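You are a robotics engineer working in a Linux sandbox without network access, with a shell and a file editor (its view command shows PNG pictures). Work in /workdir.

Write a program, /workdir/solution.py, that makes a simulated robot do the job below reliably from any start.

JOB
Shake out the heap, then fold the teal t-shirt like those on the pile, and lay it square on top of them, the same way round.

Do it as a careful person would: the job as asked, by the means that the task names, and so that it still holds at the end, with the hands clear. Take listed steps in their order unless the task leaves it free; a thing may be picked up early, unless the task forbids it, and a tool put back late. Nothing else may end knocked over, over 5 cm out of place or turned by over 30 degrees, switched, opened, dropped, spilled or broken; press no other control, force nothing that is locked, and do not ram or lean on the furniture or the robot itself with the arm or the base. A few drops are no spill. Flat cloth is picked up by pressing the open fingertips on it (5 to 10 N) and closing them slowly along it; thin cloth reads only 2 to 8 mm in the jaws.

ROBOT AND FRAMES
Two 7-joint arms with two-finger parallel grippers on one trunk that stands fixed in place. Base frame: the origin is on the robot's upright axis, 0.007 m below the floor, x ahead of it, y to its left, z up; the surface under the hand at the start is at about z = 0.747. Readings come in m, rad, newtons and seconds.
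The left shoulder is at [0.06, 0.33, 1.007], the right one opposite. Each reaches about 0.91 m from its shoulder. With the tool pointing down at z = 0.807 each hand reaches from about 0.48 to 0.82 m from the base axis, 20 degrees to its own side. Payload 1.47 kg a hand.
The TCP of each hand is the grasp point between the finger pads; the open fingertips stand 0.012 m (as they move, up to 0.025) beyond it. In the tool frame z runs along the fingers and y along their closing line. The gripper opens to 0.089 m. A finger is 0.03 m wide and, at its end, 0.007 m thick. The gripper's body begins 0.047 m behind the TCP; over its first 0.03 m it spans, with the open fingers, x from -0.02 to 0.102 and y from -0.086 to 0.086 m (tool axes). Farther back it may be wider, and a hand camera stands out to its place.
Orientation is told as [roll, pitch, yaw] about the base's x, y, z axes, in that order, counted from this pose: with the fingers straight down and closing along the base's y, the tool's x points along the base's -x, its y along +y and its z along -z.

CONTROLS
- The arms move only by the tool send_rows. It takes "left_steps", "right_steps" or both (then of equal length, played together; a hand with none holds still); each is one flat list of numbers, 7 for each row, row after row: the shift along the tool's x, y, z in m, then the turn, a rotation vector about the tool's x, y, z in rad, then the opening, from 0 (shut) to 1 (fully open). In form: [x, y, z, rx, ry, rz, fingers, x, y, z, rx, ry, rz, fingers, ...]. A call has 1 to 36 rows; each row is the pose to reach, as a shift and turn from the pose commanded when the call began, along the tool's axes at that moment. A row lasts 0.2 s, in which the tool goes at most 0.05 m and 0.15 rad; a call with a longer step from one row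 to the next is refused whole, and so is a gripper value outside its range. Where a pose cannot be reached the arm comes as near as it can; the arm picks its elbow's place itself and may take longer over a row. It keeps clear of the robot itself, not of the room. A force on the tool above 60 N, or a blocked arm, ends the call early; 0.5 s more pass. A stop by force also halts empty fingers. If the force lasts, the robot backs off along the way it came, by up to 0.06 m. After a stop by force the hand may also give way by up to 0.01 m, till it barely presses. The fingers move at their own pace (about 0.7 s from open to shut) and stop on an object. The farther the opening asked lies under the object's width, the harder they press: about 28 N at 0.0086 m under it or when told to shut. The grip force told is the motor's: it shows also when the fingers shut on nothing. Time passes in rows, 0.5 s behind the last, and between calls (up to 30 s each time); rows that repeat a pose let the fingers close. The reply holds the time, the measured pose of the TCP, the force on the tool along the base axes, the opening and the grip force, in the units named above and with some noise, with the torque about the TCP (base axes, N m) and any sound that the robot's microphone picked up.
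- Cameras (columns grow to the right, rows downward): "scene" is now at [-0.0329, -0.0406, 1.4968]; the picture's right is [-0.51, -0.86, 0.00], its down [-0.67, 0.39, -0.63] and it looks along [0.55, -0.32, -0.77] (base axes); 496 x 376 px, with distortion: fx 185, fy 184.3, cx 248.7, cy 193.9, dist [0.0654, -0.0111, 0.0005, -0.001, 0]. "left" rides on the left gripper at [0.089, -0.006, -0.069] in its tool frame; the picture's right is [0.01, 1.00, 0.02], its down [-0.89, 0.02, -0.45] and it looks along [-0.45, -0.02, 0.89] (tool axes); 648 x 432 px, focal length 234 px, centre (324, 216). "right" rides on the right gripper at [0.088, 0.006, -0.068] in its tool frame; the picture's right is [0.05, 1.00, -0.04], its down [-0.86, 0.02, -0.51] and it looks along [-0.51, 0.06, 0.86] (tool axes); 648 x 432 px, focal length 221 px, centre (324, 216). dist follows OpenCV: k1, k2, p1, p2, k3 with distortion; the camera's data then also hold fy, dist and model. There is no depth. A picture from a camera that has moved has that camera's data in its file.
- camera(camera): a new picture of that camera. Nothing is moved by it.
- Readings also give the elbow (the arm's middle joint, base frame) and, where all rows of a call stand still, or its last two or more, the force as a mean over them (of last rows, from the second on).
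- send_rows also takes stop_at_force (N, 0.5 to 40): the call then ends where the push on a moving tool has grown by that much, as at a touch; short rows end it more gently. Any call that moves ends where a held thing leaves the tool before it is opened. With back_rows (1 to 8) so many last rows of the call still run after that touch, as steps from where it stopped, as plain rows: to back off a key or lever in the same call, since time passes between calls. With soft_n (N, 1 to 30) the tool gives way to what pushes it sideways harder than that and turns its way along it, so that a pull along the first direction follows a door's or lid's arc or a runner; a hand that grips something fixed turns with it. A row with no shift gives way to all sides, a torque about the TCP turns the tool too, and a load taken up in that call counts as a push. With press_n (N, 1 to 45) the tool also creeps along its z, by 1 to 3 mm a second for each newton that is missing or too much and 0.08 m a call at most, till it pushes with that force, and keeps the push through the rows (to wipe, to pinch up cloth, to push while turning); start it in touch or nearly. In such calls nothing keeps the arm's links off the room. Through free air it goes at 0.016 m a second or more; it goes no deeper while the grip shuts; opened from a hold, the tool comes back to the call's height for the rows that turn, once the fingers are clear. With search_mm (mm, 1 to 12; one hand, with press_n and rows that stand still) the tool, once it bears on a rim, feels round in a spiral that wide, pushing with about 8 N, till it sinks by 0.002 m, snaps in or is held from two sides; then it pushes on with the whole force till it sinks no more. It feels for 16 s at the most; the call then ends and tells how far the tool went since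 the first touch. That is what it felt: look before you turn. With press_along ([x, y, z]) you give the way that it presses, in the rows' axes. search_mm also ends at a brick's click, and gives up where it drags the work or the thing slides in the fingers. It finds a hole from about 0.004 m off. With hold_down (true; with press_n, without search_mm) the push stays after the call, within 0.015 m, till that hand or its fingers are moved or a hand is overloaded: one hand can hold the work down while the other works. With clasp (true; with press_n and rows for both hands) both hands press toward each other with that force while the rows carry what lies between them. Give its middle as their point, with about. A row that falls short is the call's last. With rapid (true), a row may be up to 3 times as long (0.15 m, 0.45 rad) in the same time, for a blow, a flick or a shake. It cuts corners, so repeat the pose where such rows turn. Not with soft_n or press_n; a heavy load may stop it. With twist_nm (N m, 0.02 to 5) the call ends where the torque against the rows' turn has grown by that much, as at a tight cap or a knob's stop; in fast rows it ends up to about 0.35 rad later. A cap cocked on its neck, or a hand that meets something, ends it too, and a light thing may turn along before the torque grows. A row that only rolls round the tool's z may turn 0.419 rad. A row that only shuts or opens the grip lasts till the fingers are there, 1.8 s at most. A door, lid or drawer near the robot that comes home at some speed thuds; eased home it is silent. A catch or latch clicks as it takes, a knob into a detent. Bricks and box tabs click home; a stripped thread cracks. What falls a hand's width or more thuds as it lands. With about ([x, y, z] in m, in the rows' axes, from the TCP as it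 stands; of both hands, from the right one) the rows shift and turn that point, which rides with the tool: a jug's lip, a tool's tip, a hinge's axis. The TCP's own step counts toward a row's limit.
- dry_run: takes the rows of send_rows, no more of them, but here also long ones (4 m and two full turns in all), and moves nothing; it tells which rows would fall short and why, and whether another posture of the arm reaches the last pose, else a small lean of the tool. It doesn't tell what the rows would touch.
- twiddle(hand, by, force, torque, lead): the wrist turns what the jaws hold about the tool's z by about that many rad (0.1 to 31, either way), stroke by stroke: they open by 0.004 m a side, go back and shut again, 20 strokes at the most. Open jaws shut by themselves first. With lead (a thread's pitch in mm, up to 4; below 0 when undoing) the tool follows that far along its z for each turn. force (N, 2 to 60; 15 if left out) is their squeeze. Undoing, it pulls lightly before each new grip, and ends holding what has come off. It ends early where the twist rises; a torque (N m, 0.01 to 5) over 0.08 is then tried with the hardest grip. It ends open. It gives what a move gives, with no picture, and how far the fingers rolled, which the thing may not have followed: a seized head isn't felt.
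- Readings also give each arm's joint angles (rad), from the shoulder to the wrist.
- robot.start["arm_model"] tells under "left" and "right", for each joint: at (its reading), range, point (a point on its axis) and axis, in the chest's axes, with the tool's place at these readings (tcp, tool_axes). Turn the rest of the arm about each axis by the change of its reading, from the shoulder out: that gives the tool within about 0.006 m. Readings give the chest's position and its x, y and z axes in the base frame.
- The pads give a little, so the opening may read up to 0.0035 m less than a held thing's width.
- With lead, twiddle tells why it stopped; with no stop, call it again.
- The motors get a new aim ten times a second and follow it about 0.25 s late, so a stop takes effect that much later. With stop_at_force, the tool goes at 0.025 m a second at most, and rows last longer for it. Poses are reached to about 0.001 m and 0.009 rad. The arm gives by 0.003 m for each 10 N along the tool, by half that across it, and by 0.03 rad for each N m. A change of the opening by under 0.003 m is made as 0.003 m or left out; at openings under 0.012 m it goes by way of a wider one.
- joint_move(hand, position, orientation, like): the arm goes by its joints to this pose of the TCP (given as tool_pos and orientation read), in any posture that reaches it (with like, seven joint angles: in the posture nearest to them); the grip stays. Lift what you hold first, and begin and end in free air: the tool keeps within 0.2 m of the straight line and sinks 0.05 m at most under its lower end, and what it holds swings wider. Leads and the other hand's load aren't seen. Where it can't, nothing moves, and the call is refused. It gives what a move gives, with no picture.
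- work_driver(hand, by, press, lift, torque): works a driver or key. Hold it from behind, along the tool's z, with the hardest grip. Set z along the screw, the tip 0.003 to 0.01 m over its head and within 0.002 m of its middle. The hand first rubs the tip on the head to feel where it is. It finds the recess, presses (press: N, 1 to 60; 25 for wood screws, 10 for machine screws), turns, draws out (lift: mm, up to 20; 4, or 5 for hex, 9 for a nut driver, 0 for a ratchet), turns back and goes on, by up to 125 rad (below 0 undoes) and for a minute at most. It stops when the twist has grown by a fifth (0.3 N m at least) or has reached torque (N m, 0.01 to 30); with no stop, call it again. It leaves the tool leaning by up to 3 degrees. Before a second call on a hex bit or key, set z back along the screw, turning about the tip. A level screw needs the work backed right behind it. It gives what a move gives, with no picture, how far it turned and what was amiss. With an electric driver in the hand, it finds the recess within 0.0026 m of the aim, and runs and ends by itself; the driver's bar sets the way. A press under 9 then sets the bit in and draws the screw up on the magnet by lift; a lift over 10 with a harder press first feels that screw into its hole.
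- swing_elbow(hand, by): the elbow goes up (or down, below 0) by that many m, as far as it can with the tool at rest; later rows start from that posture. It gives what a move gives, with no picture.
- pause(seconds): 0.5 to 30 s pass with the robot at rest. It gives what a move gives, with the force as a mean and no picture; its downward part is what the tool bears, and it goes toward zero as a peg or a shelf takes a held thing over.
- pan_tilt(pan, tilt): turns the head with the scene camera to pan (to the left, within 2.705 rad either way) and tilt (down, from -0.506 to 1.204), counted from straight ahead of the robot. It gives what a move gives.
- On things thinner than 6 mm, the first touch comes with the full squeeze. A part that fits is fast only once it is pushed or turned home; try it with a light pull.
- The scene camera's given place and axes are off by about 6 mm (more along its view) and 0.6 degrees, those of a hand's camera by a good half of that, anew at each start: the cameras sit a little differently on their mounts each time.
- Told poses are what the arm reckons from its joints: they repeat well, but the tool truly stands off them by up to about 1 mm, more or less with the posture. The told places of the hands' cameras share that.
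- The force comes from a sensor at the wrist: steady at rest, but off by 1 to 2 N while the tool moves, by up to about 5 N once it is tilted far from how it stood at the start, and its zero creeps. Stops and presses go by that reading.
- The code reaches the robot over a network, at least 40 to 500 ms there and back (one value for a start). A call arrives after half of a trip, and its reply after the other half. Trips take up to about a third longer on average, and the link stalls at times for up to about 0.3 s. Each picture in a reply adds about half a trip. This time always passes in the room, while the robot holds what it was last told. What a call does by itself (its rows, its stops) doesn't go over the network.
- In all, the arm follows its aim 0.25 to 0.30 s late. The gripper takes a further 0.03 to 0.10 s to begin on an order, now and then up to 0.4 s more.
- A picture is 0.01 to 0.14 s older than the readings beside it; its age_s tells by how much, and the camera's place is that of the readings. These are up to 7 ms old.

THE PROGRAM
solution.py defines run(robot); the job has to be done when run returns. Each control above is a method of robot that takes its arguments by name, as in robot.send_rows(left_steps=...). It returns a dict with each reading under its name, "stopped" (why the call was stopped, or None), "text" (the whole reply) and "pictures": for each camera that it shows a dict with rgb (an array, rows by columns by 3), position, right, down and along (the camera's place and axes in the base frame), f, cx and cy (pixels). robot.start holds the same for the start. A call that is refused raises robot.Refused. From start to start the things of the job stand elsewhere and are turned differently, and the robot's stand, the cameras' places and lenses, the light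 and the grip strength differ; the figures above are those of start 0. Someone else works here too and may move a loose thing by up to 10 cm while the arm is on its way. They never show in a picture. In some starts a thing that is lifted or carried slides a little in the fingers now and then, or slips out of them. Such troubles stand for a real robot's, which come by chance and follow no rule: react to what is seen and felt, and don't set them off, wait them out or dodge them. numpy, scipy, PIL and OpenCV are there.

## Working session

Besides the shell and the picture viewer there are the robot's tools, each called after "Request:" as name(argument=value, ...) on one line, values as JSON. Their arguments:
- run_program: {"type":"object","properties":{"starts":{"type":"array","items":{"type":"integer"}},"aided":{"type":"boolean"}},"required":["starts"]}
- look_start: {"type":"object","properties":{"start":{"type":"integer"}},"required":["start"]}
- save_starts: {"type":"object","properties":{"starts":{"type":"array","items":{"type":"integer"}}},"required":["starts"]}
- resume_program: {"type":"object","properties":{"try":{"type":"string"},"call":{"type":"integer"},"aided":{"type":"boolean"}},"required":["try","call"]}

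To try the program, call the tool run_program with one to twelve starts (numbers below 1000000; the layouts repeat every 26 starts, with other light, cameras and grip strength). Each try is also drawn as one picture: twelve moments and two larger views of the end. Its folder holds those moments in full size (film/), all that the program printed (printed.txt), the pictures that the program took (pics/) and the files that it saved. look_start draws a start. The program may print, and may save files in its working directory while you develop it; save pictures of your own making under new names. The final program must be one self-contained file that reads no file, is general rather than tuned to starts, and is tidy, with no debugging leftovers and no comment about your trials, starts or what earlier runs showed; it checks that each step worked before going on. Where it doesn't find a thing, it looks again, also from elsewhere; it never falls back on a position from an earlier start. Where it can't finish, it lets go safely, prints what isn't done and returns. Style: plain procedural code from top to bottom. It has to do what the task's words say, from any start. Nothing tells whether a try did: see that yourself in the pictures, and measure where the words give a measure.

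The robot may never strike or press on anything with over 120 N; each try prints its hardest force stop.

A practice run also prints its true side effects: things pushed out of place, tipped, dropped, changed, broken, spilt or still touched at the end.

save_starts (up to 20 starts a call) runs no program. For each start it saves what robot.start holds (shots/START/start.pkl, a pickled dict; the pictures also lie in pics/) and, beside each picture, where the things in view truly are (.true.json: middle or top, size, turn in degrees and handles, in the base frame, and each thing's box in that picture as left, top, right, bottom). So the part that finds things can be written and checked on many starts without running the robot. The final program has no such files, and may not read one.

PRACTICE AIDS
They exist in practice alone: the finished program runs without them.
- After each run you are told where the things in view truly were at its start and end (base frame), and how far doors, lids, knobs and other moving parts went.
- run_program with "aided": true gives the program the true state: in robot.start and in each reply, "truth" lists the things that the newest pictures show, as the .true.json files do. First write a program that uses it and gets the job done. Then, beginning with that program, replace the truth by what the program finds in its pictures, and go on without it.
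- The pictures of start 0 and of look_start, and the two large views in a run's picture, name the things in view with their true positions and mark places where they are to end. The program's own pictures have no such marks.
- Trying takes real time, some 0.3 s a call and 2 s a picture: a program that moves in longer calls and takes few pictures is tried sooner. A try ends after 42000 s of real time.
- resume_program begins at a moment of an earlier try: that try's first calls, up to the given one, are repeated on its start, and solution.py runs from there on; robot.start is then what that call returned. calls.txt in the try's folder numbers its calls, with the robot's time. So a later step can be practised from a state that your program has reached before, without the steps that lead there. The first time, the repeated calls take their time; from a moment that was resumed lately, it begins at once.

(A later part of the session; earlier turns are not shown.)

```bash
cd /workdir && cat src/30_unfold.py
```

```text
# ---------------------------------------------------------------- taking and letting go

def stretch_of(hand, points):
    return np.linalg.norm(np.asarray(points)[..., :2] - SHOULDER[hand][:2], axis=-1)


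def pinch_yaw(job, hand, point, yaw):
    """The yaw nearest to the wanted one at which the hand gets down to a point without leaning far."""
    outward = easy_yaw(hand, point, heading(point - SHOULDER[hand][:2]))
    for turn in np.linspace(0, wrap(outward - yaw, np.pi), 12):
        lean = ray(yaw + turn) * np.sign(np.cos(yaw + turn - outward))
        if spare_reach(hand, [*point, job.table + 0.02], lean, np.linspace(0, 0.55, 6)).max() > 0.018:
            break
    return yaw + turn


def pinch(job, grips, gap=0.045, thick=0.008):
    """Press the open fingertips on the cloth and close them along it; tells whether all hands hold it.

    A grip is the point between the fingers, the yaw, and the hand's sideways shift while it closes.
    """
    routes = {}
    for hand, (point, yaw, _) in grips.items():
        down = tips_at(pose_at(hand, [*point, job.table + 0.02], yaw, gap, level=True), job.table + thick)
        along = axes(down)[:, 2]
        down[:2] += along[:2] / along[2] * 0.008
        above = pose_at(hand, [*point, job.table + thick + 0.1], yaw, gap, level=True)
        routes[hand] = [lifted_clear(job, hand), above, changed(down, (0, 0, 0.02)), down]
    if not glide(job, routes):
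        return False
    play(job, {hand: [changed(where(job, hand), (*(part * shift), 0), gap * (1 - part)) for part in (0, 0, *np.linspace(0, 1, 7))]
               for hand, (_, _, shift) in grips.items()}, press_n=7)
    return all(holds(job, hand) for hand in grips)


def let_go(job, sweeps, gap=0.03):
    """Open the fingers and draw them up out of the cloth, brushing the held end flat along `sweeps`."""
    stroke = ((0, 0), (0, 0), (0.4, 0.002), (0.8, 0.008), (1, 0.03), (1, 0.07))
    play(job, {hand: [within_reach(hand, changed(where(job, hand), (*(part * np.asarray(sweep)), rise), gap))
                      for part, rise in stroke] for hand, sweep in sweeps.items()})


def park(job, hand):
    outward = heading(np.array(REST[hand]) - SHOULDER[hand])
    if np.linalg.norm(where(job, hand)[:3] - REST[hand]) > 0.01:
        if not glide(job, {hand: [lifted_clear(job, hand), pose_at(hand, REST[hand], outward, FULL_GAP)]}):
            unwind(job, hand)


def set_down(job):
    """Whatever went wrong: lower what is still held onto the free table, and clear both hands."""
    holding = [hand for hand in HANDS if holds(job, hand)]
    for hand in HANDS:
        if hand not in holding[-1:]:
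            play(job, {hand: [changed(where(job, hand), gap=0.04)] * 3})
            park(job, hand)
    if holding:
        lay_rope(job, holding[-1])
        park(job, holding[-1])


def shake(job, *hands):
    poses = {hand: where(job, hand) for hand in hands}
    play(job, {hand: [changed(pose, (0, 0, -drop)) for drop in (0.08, 0.08, 0, 0, 0.08, 0.08, 0)]
               for hand, pose in poses.items()}, rapid=True)


# ---------------------------------------------------------------- shaking out

ROPE = 0.47
SHOW_AT, SHOW_HEIGHT = np.array([0.50, -0.22]), 0.56
HANG_ORIGIN = np.array([0.35, 0.0])
HOLDS = {"hem": (-0.215, 0.157), "sleeve": (0.115, 0.250), "cuff": (0.065, 0.225), "shoulder": (0.180, 0.120)}
# Two places to hang the shirt by, whether they lie on the same side, and how far from open that leaves it.
PAIRS = [("hem", "hem", False, 0.0), ("shoulder", "shoulder", False, 0.0), ("hem", "cuff", True, 0.0),
         ("sleeve", "sleeve", False, 1.0), ("hem", "sleeve", False, 1.3)]


def tip_of(shirt, score):
    """The best point of the outline, and the direction in which the cloth runs out to it."""
    edge = outline(shirt.mask)
    tip = edge[np.argmax(score(edge))]
    cloth = points_of(shirt.mask)
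    return tip, unit(tip - cloth[np.linalg.norm(cloth - tip, axis=1) < 0.04].mean(0))


def plan_rope(job):
    """A free line on the table that begins within the left hand's reach."""
    starts = map_points()[::8, ::8].reshape(-1, 2)
    best = (-np.inf,)
    for angle in -np.pi / 2 + np.linspace(-0.5, 0.6, 12):
        line = starts[:, None] + np.linspace(0, ROPE + 0.04, 9)[:, None] * ray(angle)
        room = sample(job.room, line)
        lack = np.maximum([0.09, 0.11, 0.13, 0.14, 0.14, 0.14, 0.13, 0.1, 0.08] - room, 0).sum(1)
        left, right = stretch_of("left", starts), stretch_of("right", line[:, -1])
        score = (0.05 * room.mean(1) - lack - 0.3 * np.maximum(left - 0.66, 0) - 3 * np.maximum(left - 0.76, 0)
                 - np.maximum(right - 0.70, 0))
        best = max(best, (score.max(), angle, *starts[np.argmax(score)]))
    return np.array(best[2:]), best[1]


def lay_rope(job, hand, turn=0.0):
    """Lift what one hand holds, shake it out, and trail it onto the table with its lowest end first."""
    start, angle = plan_rope(job)
    length = ROPE if hand == "right" else 0.04
    poses = [pose_at(hand, [*(start + along * length * ray(angle)), job.table + height], angle + turn, 0)
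             for along, height in ((-0.08, 0.62), (0.02, 0.50), (0.5, 0.27), (1, 0.04))]
    glide(job, {hand: [lifted_clear(job, hand), poses[0]]})
    if holds(job, hand):
        shake(job, hand)
    laid = holds(job, hand) and glide(job, {hand: poses[1:]})
    let_go(job, {hand: 0.02 * ray(angle)})
    job.shirt_at = start + ray(angle) * length / 2
    job.rope = angle if laid and hand == "right" else None


def arms_gap(left, right):
    """Seen from above, how far each hand keeps from the other arm."""
    gaps = []
    for point, end, shoulder in ((left, right, SHOULDER["right"][:2]), (right, left, SHOULDER["left"][:2])):
        arm, offset = end - shoulder, point - shoulder
        part = np.clip((arm * offset).sum(-1) / (arm * arm).sum(-1), 0, 1)
        side = np.sign((arm[..., 0] * offset[..., 1] - arm[..., 1] * offset[..., 0]) * -shoulder[1])
        gaps.append(np.linalg.norm(offset - part[..., None] * arm, axis=-1) * np.where(part < 1, side, 1))
    return np.minimum(*gaps)


def awkwardness(job, left, right):
    """How hard it is to pinch at two points of the table at once; 1 is about the limit."""
    cost = (np.maximum(0.21 - arms_gap(left, right), 0) / 0.05) ** 2
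    for hand, point in zip(HANDS, (left, right)):
        cost += (np.maximum(stretch_of(hand, point) - 0.68, 0) / 0.15) ** 4
        cost += (np.maximum(0.24 - stretch_of(hand, point), 0) / 0.05) ** 2
        cost += (np.maximum(0.045 - sample(job.room, point), 0) / 0.025) ** 2
    return cost


def open_pairs(fit):
    """The pairs of holds that lie bare in a fitted shape: (rank, left point, right point, names)."""
    def bare(name, side):
        point = np.array(HOLDS[name]) * (1, side)
        over, image = mirrored(turned(point, fit.angle) + fit.centre, fit.crease)
        covered = sample(CUT_DISTANCE, turned(image - fit.centre, -fit.angle) + CUT_AT) < 0.015
        return placed(fit, point) if not covered or abs(over) < 0.035 and name in ("hem", "sleeve") else None

    found = []
    for first, second, same_side, rank in PAIRS:
        for side in (1, -1):
            a, b = bare(first, side), bare(second, side if same_side else -side)
            if a is not None and b is not None:
                found += [(rank, a, b, (first, second))] + [(rank, b, a, (second, first))] * (first != second)
    return found


def take_two(job, left, right):
    """Pinch the shirt at two points, the pads along the line between them."""
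    line = heading(right - left)
    yaws = {hand: pinch_yaw(job, hand, point, line) for hand, point in zip(HANDS, (left, right))}
    job.twist = {hand: yaws[hand] - line for hand in HANDS}
    return pinch(job, {hand: (point, yaws[hand], np.zeros(2)) for hand, point in zip(HANDS, (left, right))})


def both_at(job, middle, angle, span, height):
    """Poses of both hands, `span` apart on a level line that runs from the left to the right one."""
    return {hand: pose_at(hand, [*(middle + side * span / 2 * ray(angle)), job.table + height],
                          angle + job.twist[hand], 0) for hand, side in zip(HANDS, (-1, 1))}


def carry(job, stations, mover=glide, **options):
    poses = [both_at(job, *station) for station in stations]
    return mover(job, {hand: [both[hand] for both in poses] for hand in HANDS}, **options)


def both_hold(job):
    return all(holds(job, hand) for hand in HANDS)


def hand_line(job):
    left, right = (where(job, hand)[:2] for hand in HANDS)
    return (left + right) / 2, heading(right - left), np.linalg.norm(right - left)


def hanging_view(job):
    """The shirt between the hands, drawn onto the upright plane through them, the left one at HANG_ORIGIN."""
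    picture = job.robot.camera(camera="scene")["pictures"]["scene"]
    log_photo(job, "scene", picture)  #D
    _, angle, span = hand_line(job)
    flat = map_points() - HANG_ORIGIN
    points = where(job, "left")[:3] + flat[..., :1] * np.array([*ray(angle), 0]) + flat[..., 1:] * np.array([0, 0, 1])
    colours, seen = redraw(picture, points)
    sight = points - picture["position"]
    behind = picture["position"] + sight * (job.pile.top - picture["position"][2]) / np.minimum(sight[..., 2:], -1e-3)
    seen &= ~sample(grown(job.pile.mask, 0.02), behind[..., :2]) & (flat[..., 1] < 0.04)
    found = pieces(opened(teal(colours, 0.09) & seen, 0.006), 0.015)
    if not found:
        return None
    printed = print_in(colours, ndimage.binary_fill_holes(~opened(~found[0], 0.04)))
    printed &= np.any([grown(piece, 0.002) for piece in [found[0], *pieces(printed)]
                       if (grown(piece, 0.01) & ~piece & found[0]).sum() > 0.5 * (grown(piece, 0.01) & ~piece).sum()], axis=0)
    mask = ndimage.binary_fill_holes(found[0] | grown(printed, 0.004))
    return SimpleNamespace(mask=mask, colours=colours, print=print_in(colours, mask), centre=points_of(mask).mean(0))


def plan_lay(job, shape, span, pairs, ways):
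    """Where the hands should end, and which way the shirt should trail from them.

    `shape` and `pairs` are given along the hands' line from its middle, and by depth under it.
    Way 1 puts the shirt beyond the hands, way -1 on the robot's side of them.
    """
    middles = map_points()[::10, ::10].reshape(-1, 2)
    middles = middles[(sample(job.room, middles) > 0) & (stretch_of("left", middles) < 1.1)]
    depth = shape[:, 1].max()
    best = (np.inf,)
    for way in ways:
        for angle in -np.pi / 2 + np.linspace(-0.8, 1.0, 19):
            def at(points):
                return middles[:, None] + turned(np.asarray(points) * (1, way), angle)

            throw = depth - (FLING_GAIN if way > 0 else -0.02)
            ends = at([(side * span / 2, out) for out in (0, throw) for side in (-1, 1)])
            cost = (np.maximum(0.03 - sample(job.room, at(shape)), 0) ** 2).mean(1) / 0.015 ** 2
            cost += (np.maximum(0.025 - sample(job.gangway, at(shape)), 0) ** 2).mean(1) / 0.004 ** 2
            cost += (np.maximum(0.035 - sample(job.room, ends[:, :2]), 0) ** 2).sum(1) / 0.02 ** 2
            cost += (np.maximum(0.21 - arms_gap(ends[:, ::2], ends[:, 1::2]), 0) ** 2).sum(1) / 0.03 ** 2
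            for index, hand in enumerate(HANDS):
                stretch = stretch_of(hand, ends[:, index::2])
                cost += (500 * np.maximum(stretch - (0.84, 0.855), 0) + 3 * np.maximum(stretch - 0.72, 0)).sum(1)
                cost += (np.maximum(0.27 - stretch, 0) ** 2).sum(1) / 0.05 ** 2
            if pairs:
                cost += np.min([rank + np.minimum(awkwardness(job, *at([left, right]).swapaxes(0, 1)), 3)
                                for rank, left, right in pairs], axis=0)
            cost += 0.1 * (angle + np.pi / 2) ** 2
            best = min(best, (cost.min(), way, angle, *middles[np.argmin(cost)]))
    log(job, "lay plan", np.array(best))  #D
    return np.array(best[3:]), best[2], best[1]


FLING_GAIN = 0.12


def spread(job, taut, opens):
    """Lift the shirt with both hands, stretch and shake it, and lay it out on the table."""
    middle, angle, span = hand_line(job)
    level = -np.pi / 2
    carry(job, [(middle, angle, min(span, taut) - 0.02, 0.12), (SHOW_AT, level, taut - 0.03, SHOW_HEIGHT)])
    if both_hold(job):
        carry(job, [(SHOW_AT, level, taut + 0.12, SHOW_HEIGHT)], stop_at_force=1.5)
    if both_hold(job):
        shake(job, *HANDS)
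    hanging = both_hold(job) and hanging_view(job)
    if not hanging:
        return False
    span = hand_line(job)[2] - 0.015

    def from_line(points):
        return (points - HANG_ORIGIN - (span / 2, 0)) * (1, -1)

    fit = fit_cut(hanging, True)
    log_map(job, "hang", hanging.colours, [hanging.mask, hanging.print], [HANG_ORIGIN], [placed(fit, CUT_EDGE)])  #D
    log(job, "hanging: span", span, "error", fit.error, "open", area(hanging.mask) / area(CUT_MASK), "print", area(hanging.print))  #D
    shape = from_line(outline(hanging.mask)[::12])
    pairs = [(rank, from_line(left), from_line(right)) for rank, left, right, _ in open_pairs(fit)]
    ways = [1, -1]
    if opens:
        pairs, ways = [], [1 if area(hanging.print) > 0.0004 else -1]
    end, angle, way = plan_lay(job, shape, span, pairs if fit.error < 0.012 else [], ways)
    out, depth = way * left_of(ray(angle)), shape[:, 1].max()
    job.shirt_at = end + out * depth / 2

    def stations(*steps):
        return [(end + out * ahead, angle, span, height) for ahead, height in steps]

    if way > 0:
        far, high = depth - FLING_GAIN, depth + 0.07
        back = max(far - 0.3, -0.03)
        laid = carry(job, stations((back, high))) and carry(job, stations(
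            (0.7 * back + 0.3 * far, high), (0.3 * back + 0.7 * far, high), (far, high - 0.02),
            (far - 0.01, high - 0.14), (0.8 * far, max(high - 0.26, 0.1)), (0.6 * far, max(high - 0.37, 0.08)),
            (0.42 * far, 0.07), (0.26 * far, 0.05), (0.12 * far, 0.04), (0.03 * far, 0.037), (0, 0.035)), play, rapid=True)
    else:
        laid = carry(job, stations((depth + 0.03, depth + 0.08), (depth, depth), (depth / 2, depth / 2), (0, 0.035)))
    if laid:
        let_go(job, dict.fromkeys(HANDS, -0.02 * out * (way > 0)))
        park(job, "left")
    return laid


def shake_out(job):
    """Work from the heap to a shirt that lies open on its face; returns the view of it."""
    for _ in range(7):
        shirt = find_shirt(job)
        flat, fit = fit_cut(shirt, False), fit_cut(shirt, True)
        log(job, "STATE flat", flat.error, "creased", fit.error, "open", area(shirt.mask) / area(CUT_MASK), "print", area(shirt.print))  #D
        if flat.error < 0.012 and area(shirt.print) < 0.0004:
            return shirt
        rope, job.rope = job.rope, None
        options = [(rank + awkwardness(job, left, right), rank, left, right, names)
                   for rank, left, right, names in open_pairs(fit) if fit.error < 0.009 and awkwardness(job, left, right) < 1.2]
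        if options:
            _, rank, left, right, names = min(options, key=lambda option: option[0])
            points = []
            for guess, name in zip((left, right), names):
                outward = unit(guess - shirt.centre) * (0.9 if name in ("hem", "sleeve") else 0)
                tip, out = tip_of(shirt, lambda edge: edge @ outward - np.linalg.norm(edge - guess, axis=1))
                points.append(tip - (0.022 if name in ("hem", "sleeve") else 0.014) * out)
            log(job, "PAIR", names, points)  #D
            log_map(job, "pair_" + "_".join(names), shirt.colours, [shirt.mask], points, [placed(fit, CUT_EDGE)])  #D
            done = take_two(job, *points) and spread(job, np.linalg.norm(points[0] - points[1]), rank < 1)
        else:
            core = distance_to(opened(shirt.mask, 0.04))
            if rope is None:
                ends = [tip_of(shirt, lambda edge: sample(core, edge) - 2 * np.maximum(0.05 - sample(job.room, edge), 0))]
            else:
                ends = [tip_of(shirt, lambda edge: side * edge @ ray(rope)) for side in (-1, 1)]
            points = [tip - 0.018 * out for tip, out in ends]
            length = np.linalg.norm(points[0] - points[-1])
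            log(job, "ROPE", length, points)  #D
            log_map(job, "rope", shirt.colours, [shirt.mask], points)  #D
            if length > 0.41 and awkwardness(job, *points) < 1.2:
                done = take_two(job, *points) and spread(job, length, False)
            else:
                yaw = pinch_yaw(job, "right", points[0], easy_yaw("right", points[0], heading(ends[0][1])))
                done = pinch(job, {"right": (points[0], yaw, np.zeros(2))})
                if done:
                    lay_rope(job, "right", np.pi * (ray(yaw) @ ends[0][1] < 0))
        if not done:
            set_down(job)
    raise Unfinished("the t-shirt would not come to lie open")
```

```bash
cd /workdir && cat src/40_fold.py src/90_run.py dev/e6.py dev/debug.py dev/res.py
```

```text
# ---------------------------------------------------------------- folding

def take_edge(job, tip, out, bite, yaw=None, gap=0.045, thick=0.012):
    """Pinch an edge: one finger stays `bite` inside it, and the other sweeps the edge up against that one."""
    point = tip + (gap / 2 - bite) * out
    yaw = easy_yaw("right", point, heading(left_of(out))) if yaw is None else yaw
    return pinch(job, {"right": (point, pinch_yaw(job, "right", point, yaw), -out * gap * VARIANT["shift"])}, gap, thick)


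def turn_over(job, tip, out, crease, bite=0.035, land=0.012):
    """Take the edge at `tip` and carry it over a crease to its mirror image."""
    held = tip - bite * out
    beyond, target = mirrored(held, crease)
    turn = 2 * wrap(crease[0] - heading(out))
    yaw = easy_yaw("right", held, heading(left_of(out)) + turn / 2) - turn / 2
    done = take_edge(job, tip, out, bite, yaw)
    if done:
        start = where(job, "right")
        route = []
        for phase in np.linspace(0, np.pi, 9)[1:]:
            part = (1 - np.cos(phase)) / 2
            height = job.table + land * part + 0.004 + beyond * (0.4 * np.sin(phase) + 0.9 * min(part, 1 - part))
            point = start[:2] + part * (target - start[:2])
            route.append(tips_at(pose_at("right", [*point, height], start[3] + part * (yaw + turn - start[3]), 0), height))
        done = glide(job, {"right": route}) and holds(job, "right")
    let_go(job, {"right": -0.04 * ray(crease[0]) * done})
    return done


def fold(job, shirt):
    fit = fit_cut(shirt, False)
    along = ray(fit.angle)
    for side in (1, -1):
        across = side * left_of(along)
        top, bottom = fit.centre + 0.2 * along + 0.088 * across, fit.centre - 0.215 * along + 0.074 * across
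        normal = unit(left_of(top - bottom)) * side
        crease = (heading(normal), top @ normal)
        for station in (0.075, -0.19)[::VARIANT["order"]]:
            tip, out = tip_of(shirt, lambda edge: edge @ across - np.abs((edge - fit.centre) @ along - station))
            out = normal if station < 0 else ray(crease[0] + np.clip(wrap(heading(out) - crease[0]), -0.45, 0.45))
            log_map(job, "fold", shirt.colours, [shirt.mask], [tip, tip - 0.035 * out], [placed(fit, CUT_EDGE), np.array([top, bottom])])  #D
            turn_over(job, tip, out, crease)
            shirt = find_shirt(job, 0.45)
    edge = outline(shirt.mask)
    low, high = np.percentile(edge @ along, [3, 99])
    middle = np.mean(np.percentile(edge[edge @ along < low + 0.06] @ left_of(along), [3, 97]))
    tip = tip_of(shirt, lambda edge: -edge @ along - 3 * np.abs(edge @ left_of(along) - middle))[0]
    log_map(job, "fold", shirt.colours, [shirt.mask], [tip])  #D
    turn_over(job, tip, -along, (fit.angle + np.pi, -(tip @ along + high - 0.015) / 2), 0.04, 0.02)
    shirt = find_shirt(job, 0.35)
    edge = outline(shirt.mask)
    low, high = np.percentile(edge @ along, [2, 98])
    middle = np.mean(np.percentile(edge[edge @ along > high - 0.08] @ left_of(along), [3, 97]))
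    tip = high * along + middle * left_of(along)
    log_map(job, "fold", shirt.colours, [shirt.mask], [tip])  #D
    bite = 0.06
    turn = wrap(job.pile.angle + np.pi - fit.angle)
    outward = heading(tip - SHOULDER["right"][:2]), heading(job.pile.centre - SHOULDER["right"][:2])
    yaw, turn = min(((fit.angle + np.pi * (k + 0.5), turn + 2 * np.pi * j) for k in range(-3, 3) for j in (-1, 0, 1)),
                    key=lambda option: max(abs(option[0] - outward[0]), abs(sum(option) - outward[1])))
    if take_edge(job, tip, along, bite, yaw, 0.07, 0.025):
        hang = high - low - bite
        toward = ray(job.pile.angle)
        end = job.pile.centre + ((high - low) / 2 - bite) * toward
        here = where(job, "right")
        route = [(here[:2] - 0.4 * hang * along, job.table + 0.6 * hang, here[3]), (here[:2] - 0.8 * hang * along, job.pile.top + hang + 0.05, here[3])]
        route += [(end - back * toward, job.pile.top + rise, here[3] + turn) for back, rise in ((hang + 0.02, hang + 0.05),)]
        glide(job, {"right": [tips_at(pose_at("right", [*point, z], yaw, 0), z) for point, z, yaw in route]})
        log_photo(job, "scene", job.robot.camera(camera="scene")["pictures"]["scene"])  #D
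        route = [(end - back * toward, job.pile.top + rise, here[3] + turn) for back, rise in ((hang, hang), (0.6 * hang, 0.72 * hang), (0.2 * hang, 0.35 * hang), (0, 0.015))]
        glide(job, {"right": [tips_at(pose_at("right", [*point, z], yaw, 0), z) for point, z, yaw in route]}, 0.03)
        log_photo(job, "scene", job.robot.camera(camera="scene")["pictures"]["scene"])  #D
        let_go(job, {"right": 0.06 * toward}, 0.05)
    picture = look(job, job.pile.centre, 0.36)
    log_map(job, "fold_end", from_above(picture, job.pile.top + 0.02)[0], [job.pile.mask])  #D


def run(robot):
    job = SimpleNamespace(robot=robot, reply=robot.start, table=NOMINAL_TABLE, rope=None,
                          yaw=dict.fromkeys(HANDS, 0.0), gap=dict.fromkeys(HANDS, FULL_GAP))
    job.mount = camera_mount(job, "right")
    try:
        for hand in HANDS:
            unwind(job, hand)
        job.reply = robot.pan_tilt(pan=heading(SHOW_AT), tilt=0.65)
        survey(job)
        fold(job, shake_out(job))
    except Unfinished as trouble:
        print("Not done:", trouble)

def tip_pose(hand, tip, yaw, gap, lean=0.0, roll=0.0):
    a, b = [v.ravel() for v in np.meshgrid(lean + np.arange(-1, 1.01, .04), roll + np.arange(-1, 1.01, .04))]
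    toward = a[:, None] * ray(yaw) + b[:, None] * left_of(ray(yaw))
    tilt = np.linalg.norm(toward, axis=1)
    along = np.column_stack([toward * np.sinc(tilt / np.pi)[:, None], -np.cos(tilt)])
    tcp = np.asarray(tip) - 0.025 * along + np.outer(0.012 * np.abs(np.sin(a)) + (0.006 + gap / 2) * np.abs(np.sin(b)), [0, 0, 1])
    wrist = tcp - HAND_LENGTH * along - SHOULDER[hand]
    axial = (wrist * along).sum(-1)
    spare = WRIST_REACH - np.hypot(axial, np.sqrt((wrist ** 2).sum(-1) - axial ** 2) - WRIST_OFFSET)
    k = np.argmin((a - lean) ** 2 + 4 * (b - roll) ** 2 + 300 * np.maximum(0.014 - spare, 0))
    return np.array([*tcp[k], yaw, *(-left_of(toward[k])), gap])

def pair_at(job, middle, line, span, height, gap=0.0, roll=0.0):
    return {h: tip_pose(h, [*(middle + s * span / 2 * ray(line)), job.table + height], line, gap, l, roll) for h, s, l in zip(HANDS, (-1, 1), (0.25, -0.1))}

def move2(job, stations, mover=glide, **options):
    poses = [pair_at(job, *s) for s in stations]
    return mover(job, {h: [p[h] for p in poses] for h in HANDS}, **options)

def slide(job, point, yaw, target, turn, force=4, gap=0.07):
    down = tip_pose('right', [*point, job.table + 0.014], yaw, gap)
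    glide(job, {'right': [changed(down, (0, 0, 0.1)), down]})
    n = int(max(np.linalg.norm(target - point) / 0.015, abs(turn) / 0.08)) + 1
    play(job, {'right': [down] * 4 + [tip_pose('right', [*(point + k * (target - point)), job.table + 0.014], yaw + k * turn, gap) for k in np.linspace(0, 1, n)]}, press_n=force)
    glide(job, {'right': [changed(where(job, 'right'), (0, 0, 0.08))]})

def box_of(shirt, along):
    edge = outline(shirt.mask)
    angle = heading(along)
    angle += wrap(np.radians(cv2.minAreaRect(edge.astype(np.float32))[2]) - angle, np.pi / 2)
    along = ray(angle)
    local = turned(edge, -angle)
    low, high = np.percentile(local[:, 0], [4, 99])
    ends = []
    for sel in (local[:, 0] < low + 0.06, local[:, 0] > high - 0.08):
        ends.append(np.percentile(local[sel, 1], [6, 94]))
    return along, low, high, ends

def pinch2(job, edge_mid, out, line, span, bite, gap, shift=0.5, h=0.008, force=7, roll=0.0):
    def st(g, z):
        return (edge_mid + (gap / 2 - bite - (gap - g) * shift) * out, line, span, z, g, roll * -np.sign(out @ left_of(ray(line))))
    s = st(gap, 0.15)
    move2(job, [(s[0], line, span + 0.1, 0.18, gap), st(gap, 0.08), st(gap, 0.03), st(gap, h)])
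    move2(job, [st(g, h) for g in (gap, gap, gap, *np.linspace(gap, 0, int(gap / 0.007) + 1), 0)], play, press_n=force)

def half2(job, shirt, along, drag, bite=0.03, arch=0.9):
    along, low, high, ends = box_of(shirt, along)
    across = left_of(along)
    line = -np.pi / 2 + wrap(heading(across) + np.pi / 2)
    hem = low * along + ends[0].mean() * across
    top = (high - 0.02) * along + ends[1].mean() * across
    span = np.ptp(ends[0]) - 0.04
    log(job, 'strip', high - low, np.ptp(ends, axis=1), heading(along))
    pinch2(job, hem, -along, line, span, bite, 0.04)
    a, b = hem + (bite - drag) * along, top - (bite + drag) * along
    r = np.linalg.norm(b - a) / 2
    route = [(a + (b - a) * (1 - np.cos(p)) / 2, line, span, 0.006 + 0.014 * p / np.pi + arch * r * np.sin(p)) for p in np.linspace(0, np.pi, 9)[1:]]
    move2(job, [(hem + (bite + .01) * along, line, span, 0.06)] + route[1:4]); snap(job); photo(job, 'right')
    move2(job, route[4:]); snap(job)
    let_go(job, dict.fromkeys(HANDS, 0.04 * along))
    park(job, 'left')
    return along

def transfer2(job, shirt, along, bite=0.05, gap=0.055, roll=0.07):
    along, low, high, ends = box_of(shirt, along)
    across = left_of(along)
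    line = -np.pi / 2 + wrap(heading(across) + np.pi / 2)
    top = high * along + ends[1].mean() * across
    span = np.ptp(ends[1]) - 0.04
    log(job, 'packet', high - low, np.ptp(ends, axis=1), heading(along))
    pinch2(job, top, along, line, span, bite, gap, roll=roll); snap(job)
    hang = high - low - bite
    toward, line2 = ray(job.pile.angle), job.pile.angle - np.pi / 2
    end = job.pile.centre + ((high - low) / 2 - bite) * toward
    here = top - bite * along
    P = PILE_HEIGHT
    move2(job, [(here - 0.2 * hang * along, line, span, 0.6 * hang), (here - 0.8 * hang * along, line, span, P + hang + 0.05)]); snap(job)
    move2(job, [(end - (hang + 0.02) * toward, line2, span, P + hang + 0.05)]); snap(job)
    move2(job, [(end - back * toward, line2, span, P + rise) for back, rise in ((hang, hang), (0.6 * hang, 0.72 * hang), (0.2 * hang, 0.35 * hang), (0, 0.015))], step=0.03); snap(job)
    let_go(job, dict.fromkeys(HANDS, 0.05 * toward), 0.035)
    park(job, 'left')
    look(job, job.pile.centre, 0.4); snap(job)

def slide2(job, middle, line, span, target, turn, force=4, gap=0.06):
    move2(job, [(middle, line, span, 0.15, gap), (middle, line, span, 0.04, gap), (middle, line, span, 0.01, gap)])
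    n = int((np.linalg.norm(target - middle) + abs(turn) * span / 2) / 0.018) + 2
    move2(job, [(middle + k * (target - middle), line + k * turn, span + 0.006 * min(1, 4 * k), 0.01, gap) for k in (0, 0, 0, *np.linspace(0, 1, n))], play, press_n=force)
    glide(job, {h: [changed(where(job, h), (0, 0, 0.08))] for h in HANDS})
    park(job, 'left')

import time as _time, pickle as _pickle, traceback as _tb
_T0 = _time.time()
_N = [0]
np.set_printoptions(precision=3, suppress=True, linewidth=200)
def log(job, *a):
    with open('log.txt', 'a') as f:
        print('[%d %.0f/%.0f]' % (getattr(job.robot, 'n', 0), job.reply.get('t', 0), _time.time() - _T0), *a, file=f)
def log_move(job, paths, options):
    r = job.reply
    s = ' '.join('%s %s F%s g%.1f:%.0f' % (h[0], where(job, h)[:6], r[h + '_ft_force'], 1000 * r[h + '_finger_gap'], r[h + '_grasp_force']) for h in paths)
    extra = [l for l in r['text'].split('\n') if not l.startswith(('t:', 'left_', 'right_', 'chest', 'head', 'left joints', 'right joints'))]
    log(job, ' mv', s, options or '', ('!! %s %s' % (r['stopped'], extra)) if r['stopped'] or extra else '')
def log_photo(job, hand, picture):
    _N[0] += 1
    T = [t for t in getattr(job.robot, 'truth', None) or [] if 't-shirt' in t['name']]
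    st = {k: v for k, v in vars(job).items() if k not in ('robot', 'reply', 'room', 'gangway')}
    import gzip
    _pickle.dump(dict(hand=hand, picture=picture, truth=T, job=st, call=job.robot.n, reply={k: v for k, v in job.reply.items() if k != 'pictures'}), gzip.open('ph%03d.pkl' % _N[0], 'wb', 1))
    t = [t for t in T if t['name'] == 'teal t-shirt']
    log(job, 'photo', _N[0], hand, {k: t[0].get(k) for k in ('own_corners', 'neck', 'lies_open', 'top_z')} if t else '')
def log_map(job, name, colours, masks=(), points=(), lines=()):
    im = colours.clip(0, 255).astype('u1').copy()
    cols = [(255, 255, 0), (255, 0, 255), (0, 255, 0), (255, 128, 0), (255, 255, 255)]
    for m, c in zip(masks, cols):
        cv2.drawContours(im, cv2.findContours(m.astype('u1'), cv2.RETR_LIST, cv2.CHAIN_APPROX_NONE)[0], -1, c, 1)
    for l in lines:
        cv2.polylines(im, [np.rint(to_cells(l)).astype('i4')], False, (255, 255, 255), 1)
    for k, p in enumerate(points):
        cv2.circle(im, tuple(int(v) for v in np.rint(to_cells(p[:2]))), 3, [(255, 0, 0), (0, 0, 255), (0, 255, 0), (255, 0, 255)][k % 4], -1)
    im = im.transpose(1, 0, 2)[::-1, ::-1, ::-1]
    _N.append(0)
    cv2.imwrite('m%03d_%02d_%s.jpg' % (_N[0], len(_N), name), im, [cv2.IMWRITE_JPEG_QUALITY, 92])
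class _Wrap:
    def __init__(s, r, n=0):
        s.r = r; s.n = n; s.start = r.start; s.Refused = r.Refused; s.truth = r.start.get('truth')
    def __getattr__(s, k):
        def f(**kw):
            out = getattr(s.r, k)(**kw)
            s.n += 1
            if k == 'camera': s.truth = out.get('truth')
            return out
        return f
_run = run
def run(robot):
    try:
        _run(_Wrap(robot))
    except Exception:
        open('log.txt', 'a').write(_tb.format_exc())
        print(_tb.format_exc()[-400:])

def resumed(robot, run, k):
    import gzip, pickle
    P = pickle.load(gzip.open('/workdir/runs/%s/ph%03d.pkl' % (run, k)))
    job = SimpleNamespace(**P['job']); job.robot = robot; job.reply = robot.start if 'right_tool_pos' in robot.start else P['reply']
    free = job.free & ~job.pile.mask
    job.room = depth_in(free) - distance_to(free)
    job.gangway = distance_to(job.top & ~free) - depth_in(job.top & ~free)
    return job

def snap(job, cam='scene'):
    log_photo(job, 'scene', job.robot.camera(camera=cam)["pictures"][cam])
```

```bash
cd /workdir && ls runs | tr '\n' ' '; ls runs/012* | head -50; cat dev/a.py dev/seq.py dev/util.py dev/data.py dev/x.py dev/lg.sh dev/ed.py; nproc; free -g
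```

```text
002_start1 003_start0 004_start0 004_start1 004_start2 004_start4 004_start8 004_start9 005_start10 005_start11 005_start12 005_start26 005_start27 005_start28 005_start3 005_start34 005_start4 005_start5 005_start6 005_start7 006_start0 006_start1 006_start10 006_start12 006_start2 006_start3 006_start4 006_start5 006_start6 006_start7 006_start8 006_start9 007_start0 007_start1 007_start10 007_start12 007_start2 007_start3 007_start4 007_start5 007_start6 007_start7 007_start8 007_start9 008_start1 009_start0 010_start1 011_start1 012_start1 calls.txt
film
film.png
log.txt
ph001.pkl
ph002.pkl
ph003.pkl
ph004.pkl
ph005.pkl
ph006.pkl
ph007.pkl
ph008.pkl
ph009.pkl
ph010.pkl
ph011.pkl
ph012.pkl
pics
printed.txt
solution.py
from t_fit import *
def front_edge(views, things):
    """The table's side of the straight line, before the things on it, across which the colour changes most."""
    best = (0.0,)
    for angle in np.radians(np.arange(-20, 20.1, 0.5)):
        offsets = np.arange(0.1, (points_of(things)[::20] @ ray(angle)).min(), CELL)
        grid = offsets[:, None, None] * ray(angle) + np.linspace(-0.75, 0.1, 60)[:, None] * left_of(ray(angle))
        before, behind = grid - 0.006 * ray(angle), grid + 0.006 * ray(angle)
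        steps = np.hstack([np.minimum(np.linalg.norm(sample(colours, before) - sample(colours, behind), axis=2), 50)
                           * (sample(seen, before) & sample(seen, behind)) for colours, seen in views]).mean(1)
        best = max(best, (steps.max() - np.median(steps), angle, offsets[np.argmax(steps)]))
    return best
ims=[];L=[]
for s in (0,1,2,3,4,5,6,7,8,9,10,12):
    V=[from_above(ph(f'007_start{s}',k)[1],NOMINAL_TABLE) for k in (1,2)]
    job=ph(f'007_start{s}',4)[0]
    t=time.time(); b=front_edge(V,job.pile.mask); print(s,np.array(b),time.time()-t)
    for k,(c,seen) in enumerate(V):
        if k and s not in (2,3): continue
        th=np.any([ndimage.binary_fill_holes(piece) for piece in pieces(opened(teal(c) & seen, 0.006), 0.008)],axis=0)
        bare=bare_table(c,seen,th)
        im=(c*(0.5+0.5*seen[...,None])).astype('u1')
        cv2.drawContours(im,cv2.findContours(bare.astype('u1'),1,1)[0],-1,(255,255,0),2)
        cv2.polylines(im,[np.rint(to_cells([b[2]*ray(b[1])+k*left_of(ray(b[1])) for k in (-1,1)])).astype('i4')],False,(255,0,0),2)
        ims.append(cv2.resize(np.ascontiguousarray(im.transpose(1,0,2)[::-1,::-1]),None,fx=.45,fy=.45,interpolation=cv2.INTER_AREA));L.append(s)
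montage(ims,5,'view/a.png',L)
# seq.py scale ncol half run:first:last ...   ortho crops of the hand photos, centred on the true shirt
from t_fit import *
sc=float(sys.argv[1]); n=int(sys.argv[2]); half=float(sys.argv[3])
ims=[];L=[]
for a in sys.argv[4:]:
    d,*r=a.split(':'); fs=sorted(glob.glob(f'runs/{d}/ph*.pkl'))
    ks=[int(f[-7:-4]) for f in fs]
    if len(r)==2: ks=[k for k in ks if int(r[0])<=k<=int(r[1])] if int(r[0])>0 else ks[int(r[0]):]
    elif len(r)==1: ks=[int(k) if int(k)>0 else ks[int(k)] for k in r[0].split(',')]
    for k in ks:
        P=pickle.load(gzip.open(f'runs/{d}/ph{k:03d}.pkl')); p=P['picture']; job=SimpleNamespace(**P['job'])
        T=[t for t in P['truth'] if t['name']=='teal t-shirt']
        N=int(2*half/0.002*sc)
        if P['hand']=='scene':
            c=proj(p,T[0]['centre'] if T else P['reply']['right_tool_pos'])[0].astype(int); h=int(half*330)
            im=cv2.resize(np.pad(p['rgb'],((h,h),(h,h),(0,0)))[c[1]:c[1]+2*h,c[0]:c[0]+2*h],(N,N),interpolation=cv2.INTER_CUBIC)
        else:
            c=T[0]['centre'] if T else p['position']
            im=ortho(p,job.table+.01,c[0]-half,c[0]+half,c[1]-half,c[1]+half,0.002/sc)
            if T and os.environ.get('MARK'):
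                for q,col in zip(T[0]['own_corners']+[T[0]['neck']],[(255,0,0)]*2+[(255,255,0)]*2+[(255,255,255)]):
                    cv2.circle(im,(int((c[1]+half-q[1])/.002*sc),int((c[0]+half-q[0])/.002*sc)),3,col,1)
        ims.append(im);L.append(d.split('start')[1]+' #%d'%k)
montage(ims,n,'view/a.png',L)
import numpy as np, cv2, pickle, json, glob
def proj(p,P):
    d=np.asarray(P,float)-p['position']
    z=d@p['along']; x=d@p['right']/z; y=d@p['down']/z
    if 'dist' in p:
        k1,k2,p1,p2,k3=p['dist'][:5]; r2=x*x+y*y; g=1+k1*r2+k2*r2*r2+k3*r2**3
        x,y=x*g+2*p1*x*y+p2*(r2+2*x*x), y*g+p1*(r2+2*y*y)+2*p2*x*y
    return np.stack([p['cx']+p['f']*x,p['cy']+p.get('fy',p['f'])*y],-1),z
def ortho(p,z,x0=0.15,x1=0.95,y0=-0.9,y1=0.4,res=0.002):
    X,Y=np.meshgrid(np.arange(x1,x0,-res),np.arange(y1,y0,-res),indexing='ij')
    uv,d=proj(p,np.stack([X,Y,X*0+z],-1)); uv[d<0]=-1
    return cv2.remap(p['rgb'],uv[...,0].astype('f4'),uv[...,1].astype('f4'),cv2.INTER_LINEAR)
def loadpic(f):
    p=json.load(open(f.replace('.png','.json')))
    p={k:(np.array(v) if isinstance(v,list) else v) for k,v in p.items()}
    p['rgb']=cv2.imread(f)[...,::-1].copy(); return p
def montage(ims,n,f=None,labels=None):
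    h=max(i.shape[0] for i in ims); w=max(i.shape[1] for i in ims)
    m=np.zeros((h*((len(ims)+n-1)//n),w*n,3),'u1')
    for k,i in enumerate(ims):
        if i.ndim==2: i=np.dstack([i]*3)
        m[k//n*h:k//n*h+i.shape[0],k%n*w:k%n*w+i.shape[1]]=i
        if labels: cv2.putText(m,str(labels[k]),(k%n*w+4,k//n*h+16),0,0.5,(255,255,0),1)
    if f: cv2.imwrite(f,m[...,::-1])
    return m
import gzip,re,os,sys,time
from types import SimpleNamespace
def src():
    return ''.join(l for f in sorted(glob.glob('/workdir/src/*.py')) for l in open(f) if not l.rstrip().endswith('#D'))
def ph(d,k=-1):
    f=sorted(glob.glob(f'/workdir/runs/{d}/ph*.pkl'))[k] if k<0 else f'/workdir/runs/{d}/ph{k:03d}.pkl'
    P=pickle.load(gzip.open(f)); job=SimpleNamespace(**P['job']); job.reply=P['reply']
    if hasattr(job,'pile'):
        free=job.free&~job.pile.mask
        job.room=(cv2.distanceTransform(free.astype('u1'),2,5)-cv2.distanceTransform((~free).astype('u1'),2,5))*.002
        ob=job.top&~free; job.gangway=(cv2.distanceTransform((~ob).astype('u1'),2,5)-cv2.distanceTransform(ob.astype('u1'),2,5))*.002
    T=[t for t in P['truth'] if t['name']=='teal t-shirt']
    return job,P['picture'],(T[0] if T else None)
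np.set_printoptions(precision=3,suppress=True,linewidth=200)
from t_fit import *
def states(runs):
    """(name, kind, job, shirt, truth); kind: heap, rope, laid"""
    out=[]
    for d in sorted(sum([glob.glob(f'runs/{r}_*') for r in runs],[])):
        txt=open(d+'/log.txt').read()
        prev=0;kind='heap';last=None
        for m in re.finditer(r'photo (\d+) (\w+)',txt):
            seg=txt[prev:m.start()]; prev=m.end(); k=int(m[1])
            if m[2]!='right' or k<4: last=m[2]; continue
            if last=='scene': kind='laid'
            elif "'rapid'" in seg: kind='rope'
            elif k>4: last='right'; continue
            last='right'
            job,p,T=ph(d[5:],k)
            if not hasattr(job,'pile'): continue
            sh=shirt_in(job,p)
            if sh and T: sh.colours=sh.colours.astype('u1'); out.append(('%s:%s#%d'%(d[7],d.split('start')[1],k),kind,sh,T))
    return out
if __name__=='__main__':
    S=states(sys.argv[1:]); pickle.dump(S,open('/tmp/states.pkl','wb')); print([(k,sum(s[1]==k for s in S)) for k in ('heap','rope','laid')])

def run(robot):
    job = resumed(robot, '007_start1', 17)
    shirt = shirt_in(job, photo(job, 'right'))
    along, low, high, ends = box_of(shirt, np.array([0, -1.]))
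    slide2(job, shirt.centre - 0.01 * along, heading(along), 0.31, np.array([0.50, -0.27]), -1.15)
    shirt = find_shirt(job, 0.5)
    along = half2(job, shirt, ray(np.pi + .4), 0.0)
    job.shirt_at = shirt.centre + 0.1 * along
    transfer2(job, find_shirt(job, 0.4), along)
#!/bin/bash
grep -v " photo " /workdir/runs/$1/log.txt | sed -E 's/\[ ?(-?[0-9.]+) +(-?[0-9.]+) +(-?[0-9.]+) +(-?[0-9.]+) +-?[0-9.]+ +-?[0-9.]+ *\]/\1 \2 \3 y\4/g; s/([0-9]\.[0-9]{3})[0-9]+/\1/g; s/array//g' | cut -c1-${2:-150}
import re
def sub(f,a,b,n=1):
    f='/workdir/src/'+f if '/' not in f else f
    s=open(f).read(); assert a in s,(f,a); assert n==0 or s.count(a)==n,(f,a,s.count(a)); open(f,'w').write(s.replace(a,b))
def fn(name,new):
    """replace the top-level function `name` wherever it is in src/"""
    import glob
    for f in sorted(glob.glob('/workdir/src/*.py')):
        s=open(f).read()
        m=re.search(r'^def %s\(.*?(?=^\S|\Z)'%name,s+'',re.S|re.M)
        if m:
            old=m.group(0); tail=old[len(old.rstrip('\n')):]
            open(f,'w').write(s.replace(old,new.strip('\n')+tail if new.strip() else '')); return
    raise KeyError(name)
2
               total        used        free      shared  buff/cache   available
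Mem:               3           0           3           0           0           3
Swap:              0           0           0
```

View /workdir/start0/pics/000_scene.png

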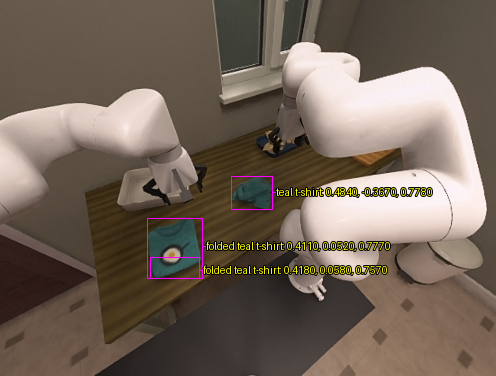

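```bash
cd /workdir && cat dev/t_fit.py dev/t_hang.py && python3 dev/seq.py 0.42 10 0.36 007_start0:4:22 007_start1:4:13 007_start2:4:23 007_start5:4:23 && python3 -c "
import cv2;print(cv2.imread('view/a.png').shape)"
```

```text
from util import *
exec(src())
def draw(shirt,lines=(),pts=(),half=160,sc=1):
    im=cv2.resize(shirt.colours.clip(0,255).astype('u1'),None,fx=sc,fy=sc,interpolation=cv2.INTER_CUBIC)
    for l,c in zip(lines,[(255,255,0),(255,0,255),(255,255,255)]): cv2.polylines(im,[np.rint((to_cells(l)+.5)*sc-.5).astype('i4')],True,c,1)
    for p in pts: cv2.circle(im,tuple(int(v) for v in (to_cells(p)+.5)*sc),3,(255,0,0),-1)
    c=(to_cells(shirt.centre)*sc).astype(int); h=int(half*sc)
    return np.ascontiguousarray(np.pad(im,((h,h),(h,h),(0,0)))[c[1]:c[1]+2*h,c[0]:c[0]+2*h].transpose(1,0,2)[::-1,::-1])
if __name__=='__main__':
    ims=[];L=[]
    for s in (0,1,2,3,5,8,9,10,12):
        job,p,T=ph(f'006_start{s}')
        sh=shirt_in(job,p); t=time.time()
        a=fit_cut(sh,True); b=fit_cut(sh,False)
        print(s,a.error,b.error,time.time()-t,area(sh.mask)/area(CUT_MASK),T['lies_open'],sh.whole)
        ims.append(draw(sh,[placed(a,CUT_EDGE)],[q[:2] for q in T['own_corners']]));L.append(s)
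    job,p,T=ph('006_start6'); ims.append(cv2.resize(p['rgb'],(320,213)));L.append(6)
    job,p,T=ph('006_start9'); ims.append(cv2.resize(p['rgb'],(320,213)));L.append(9)
    montage(ims,4,'view/a.png',L)
from t_fit import *
import t_fit
ims=[];L=[]
for d in sorted(glob.glob('runs/%s_*'%sys.argv[1])):
    for f in sorted(glob.glob(d+'/ph*.pkl'))[::-1]:
        P=pickle.load(gzip.open(f))
        if P['hand']!='scene': continue
        job,p,T=ph(d[5:],int(f[-7:-4]))
        job.robot=SimpleNamespace(camera=lambda camera:dict(pictures=dict(scene=p)))
        h=hanging_view(job)
        if not h: print(d,'none');break
        span=hand_line(job)[2]-.015
        fl=lambda q:(q-HANG_ORIGIN-(span/2,0))*(1,-1)
        fit=fit_cut(h,True)
        pairs=[(r,fl(a),fl(b)) for r,a,b,_ in open_pairs(fit)]
        t=time.time();pl=plan_lay(job,fl(outline(h.mask)[::12]),span,pairs,[1,-1])
        print(d,round(fit.error,4),area(h.print),[n for *_,n in open_pairs(fit)],pl,round(time.time()-t,1))
        break
(912, 1520, 3)
```

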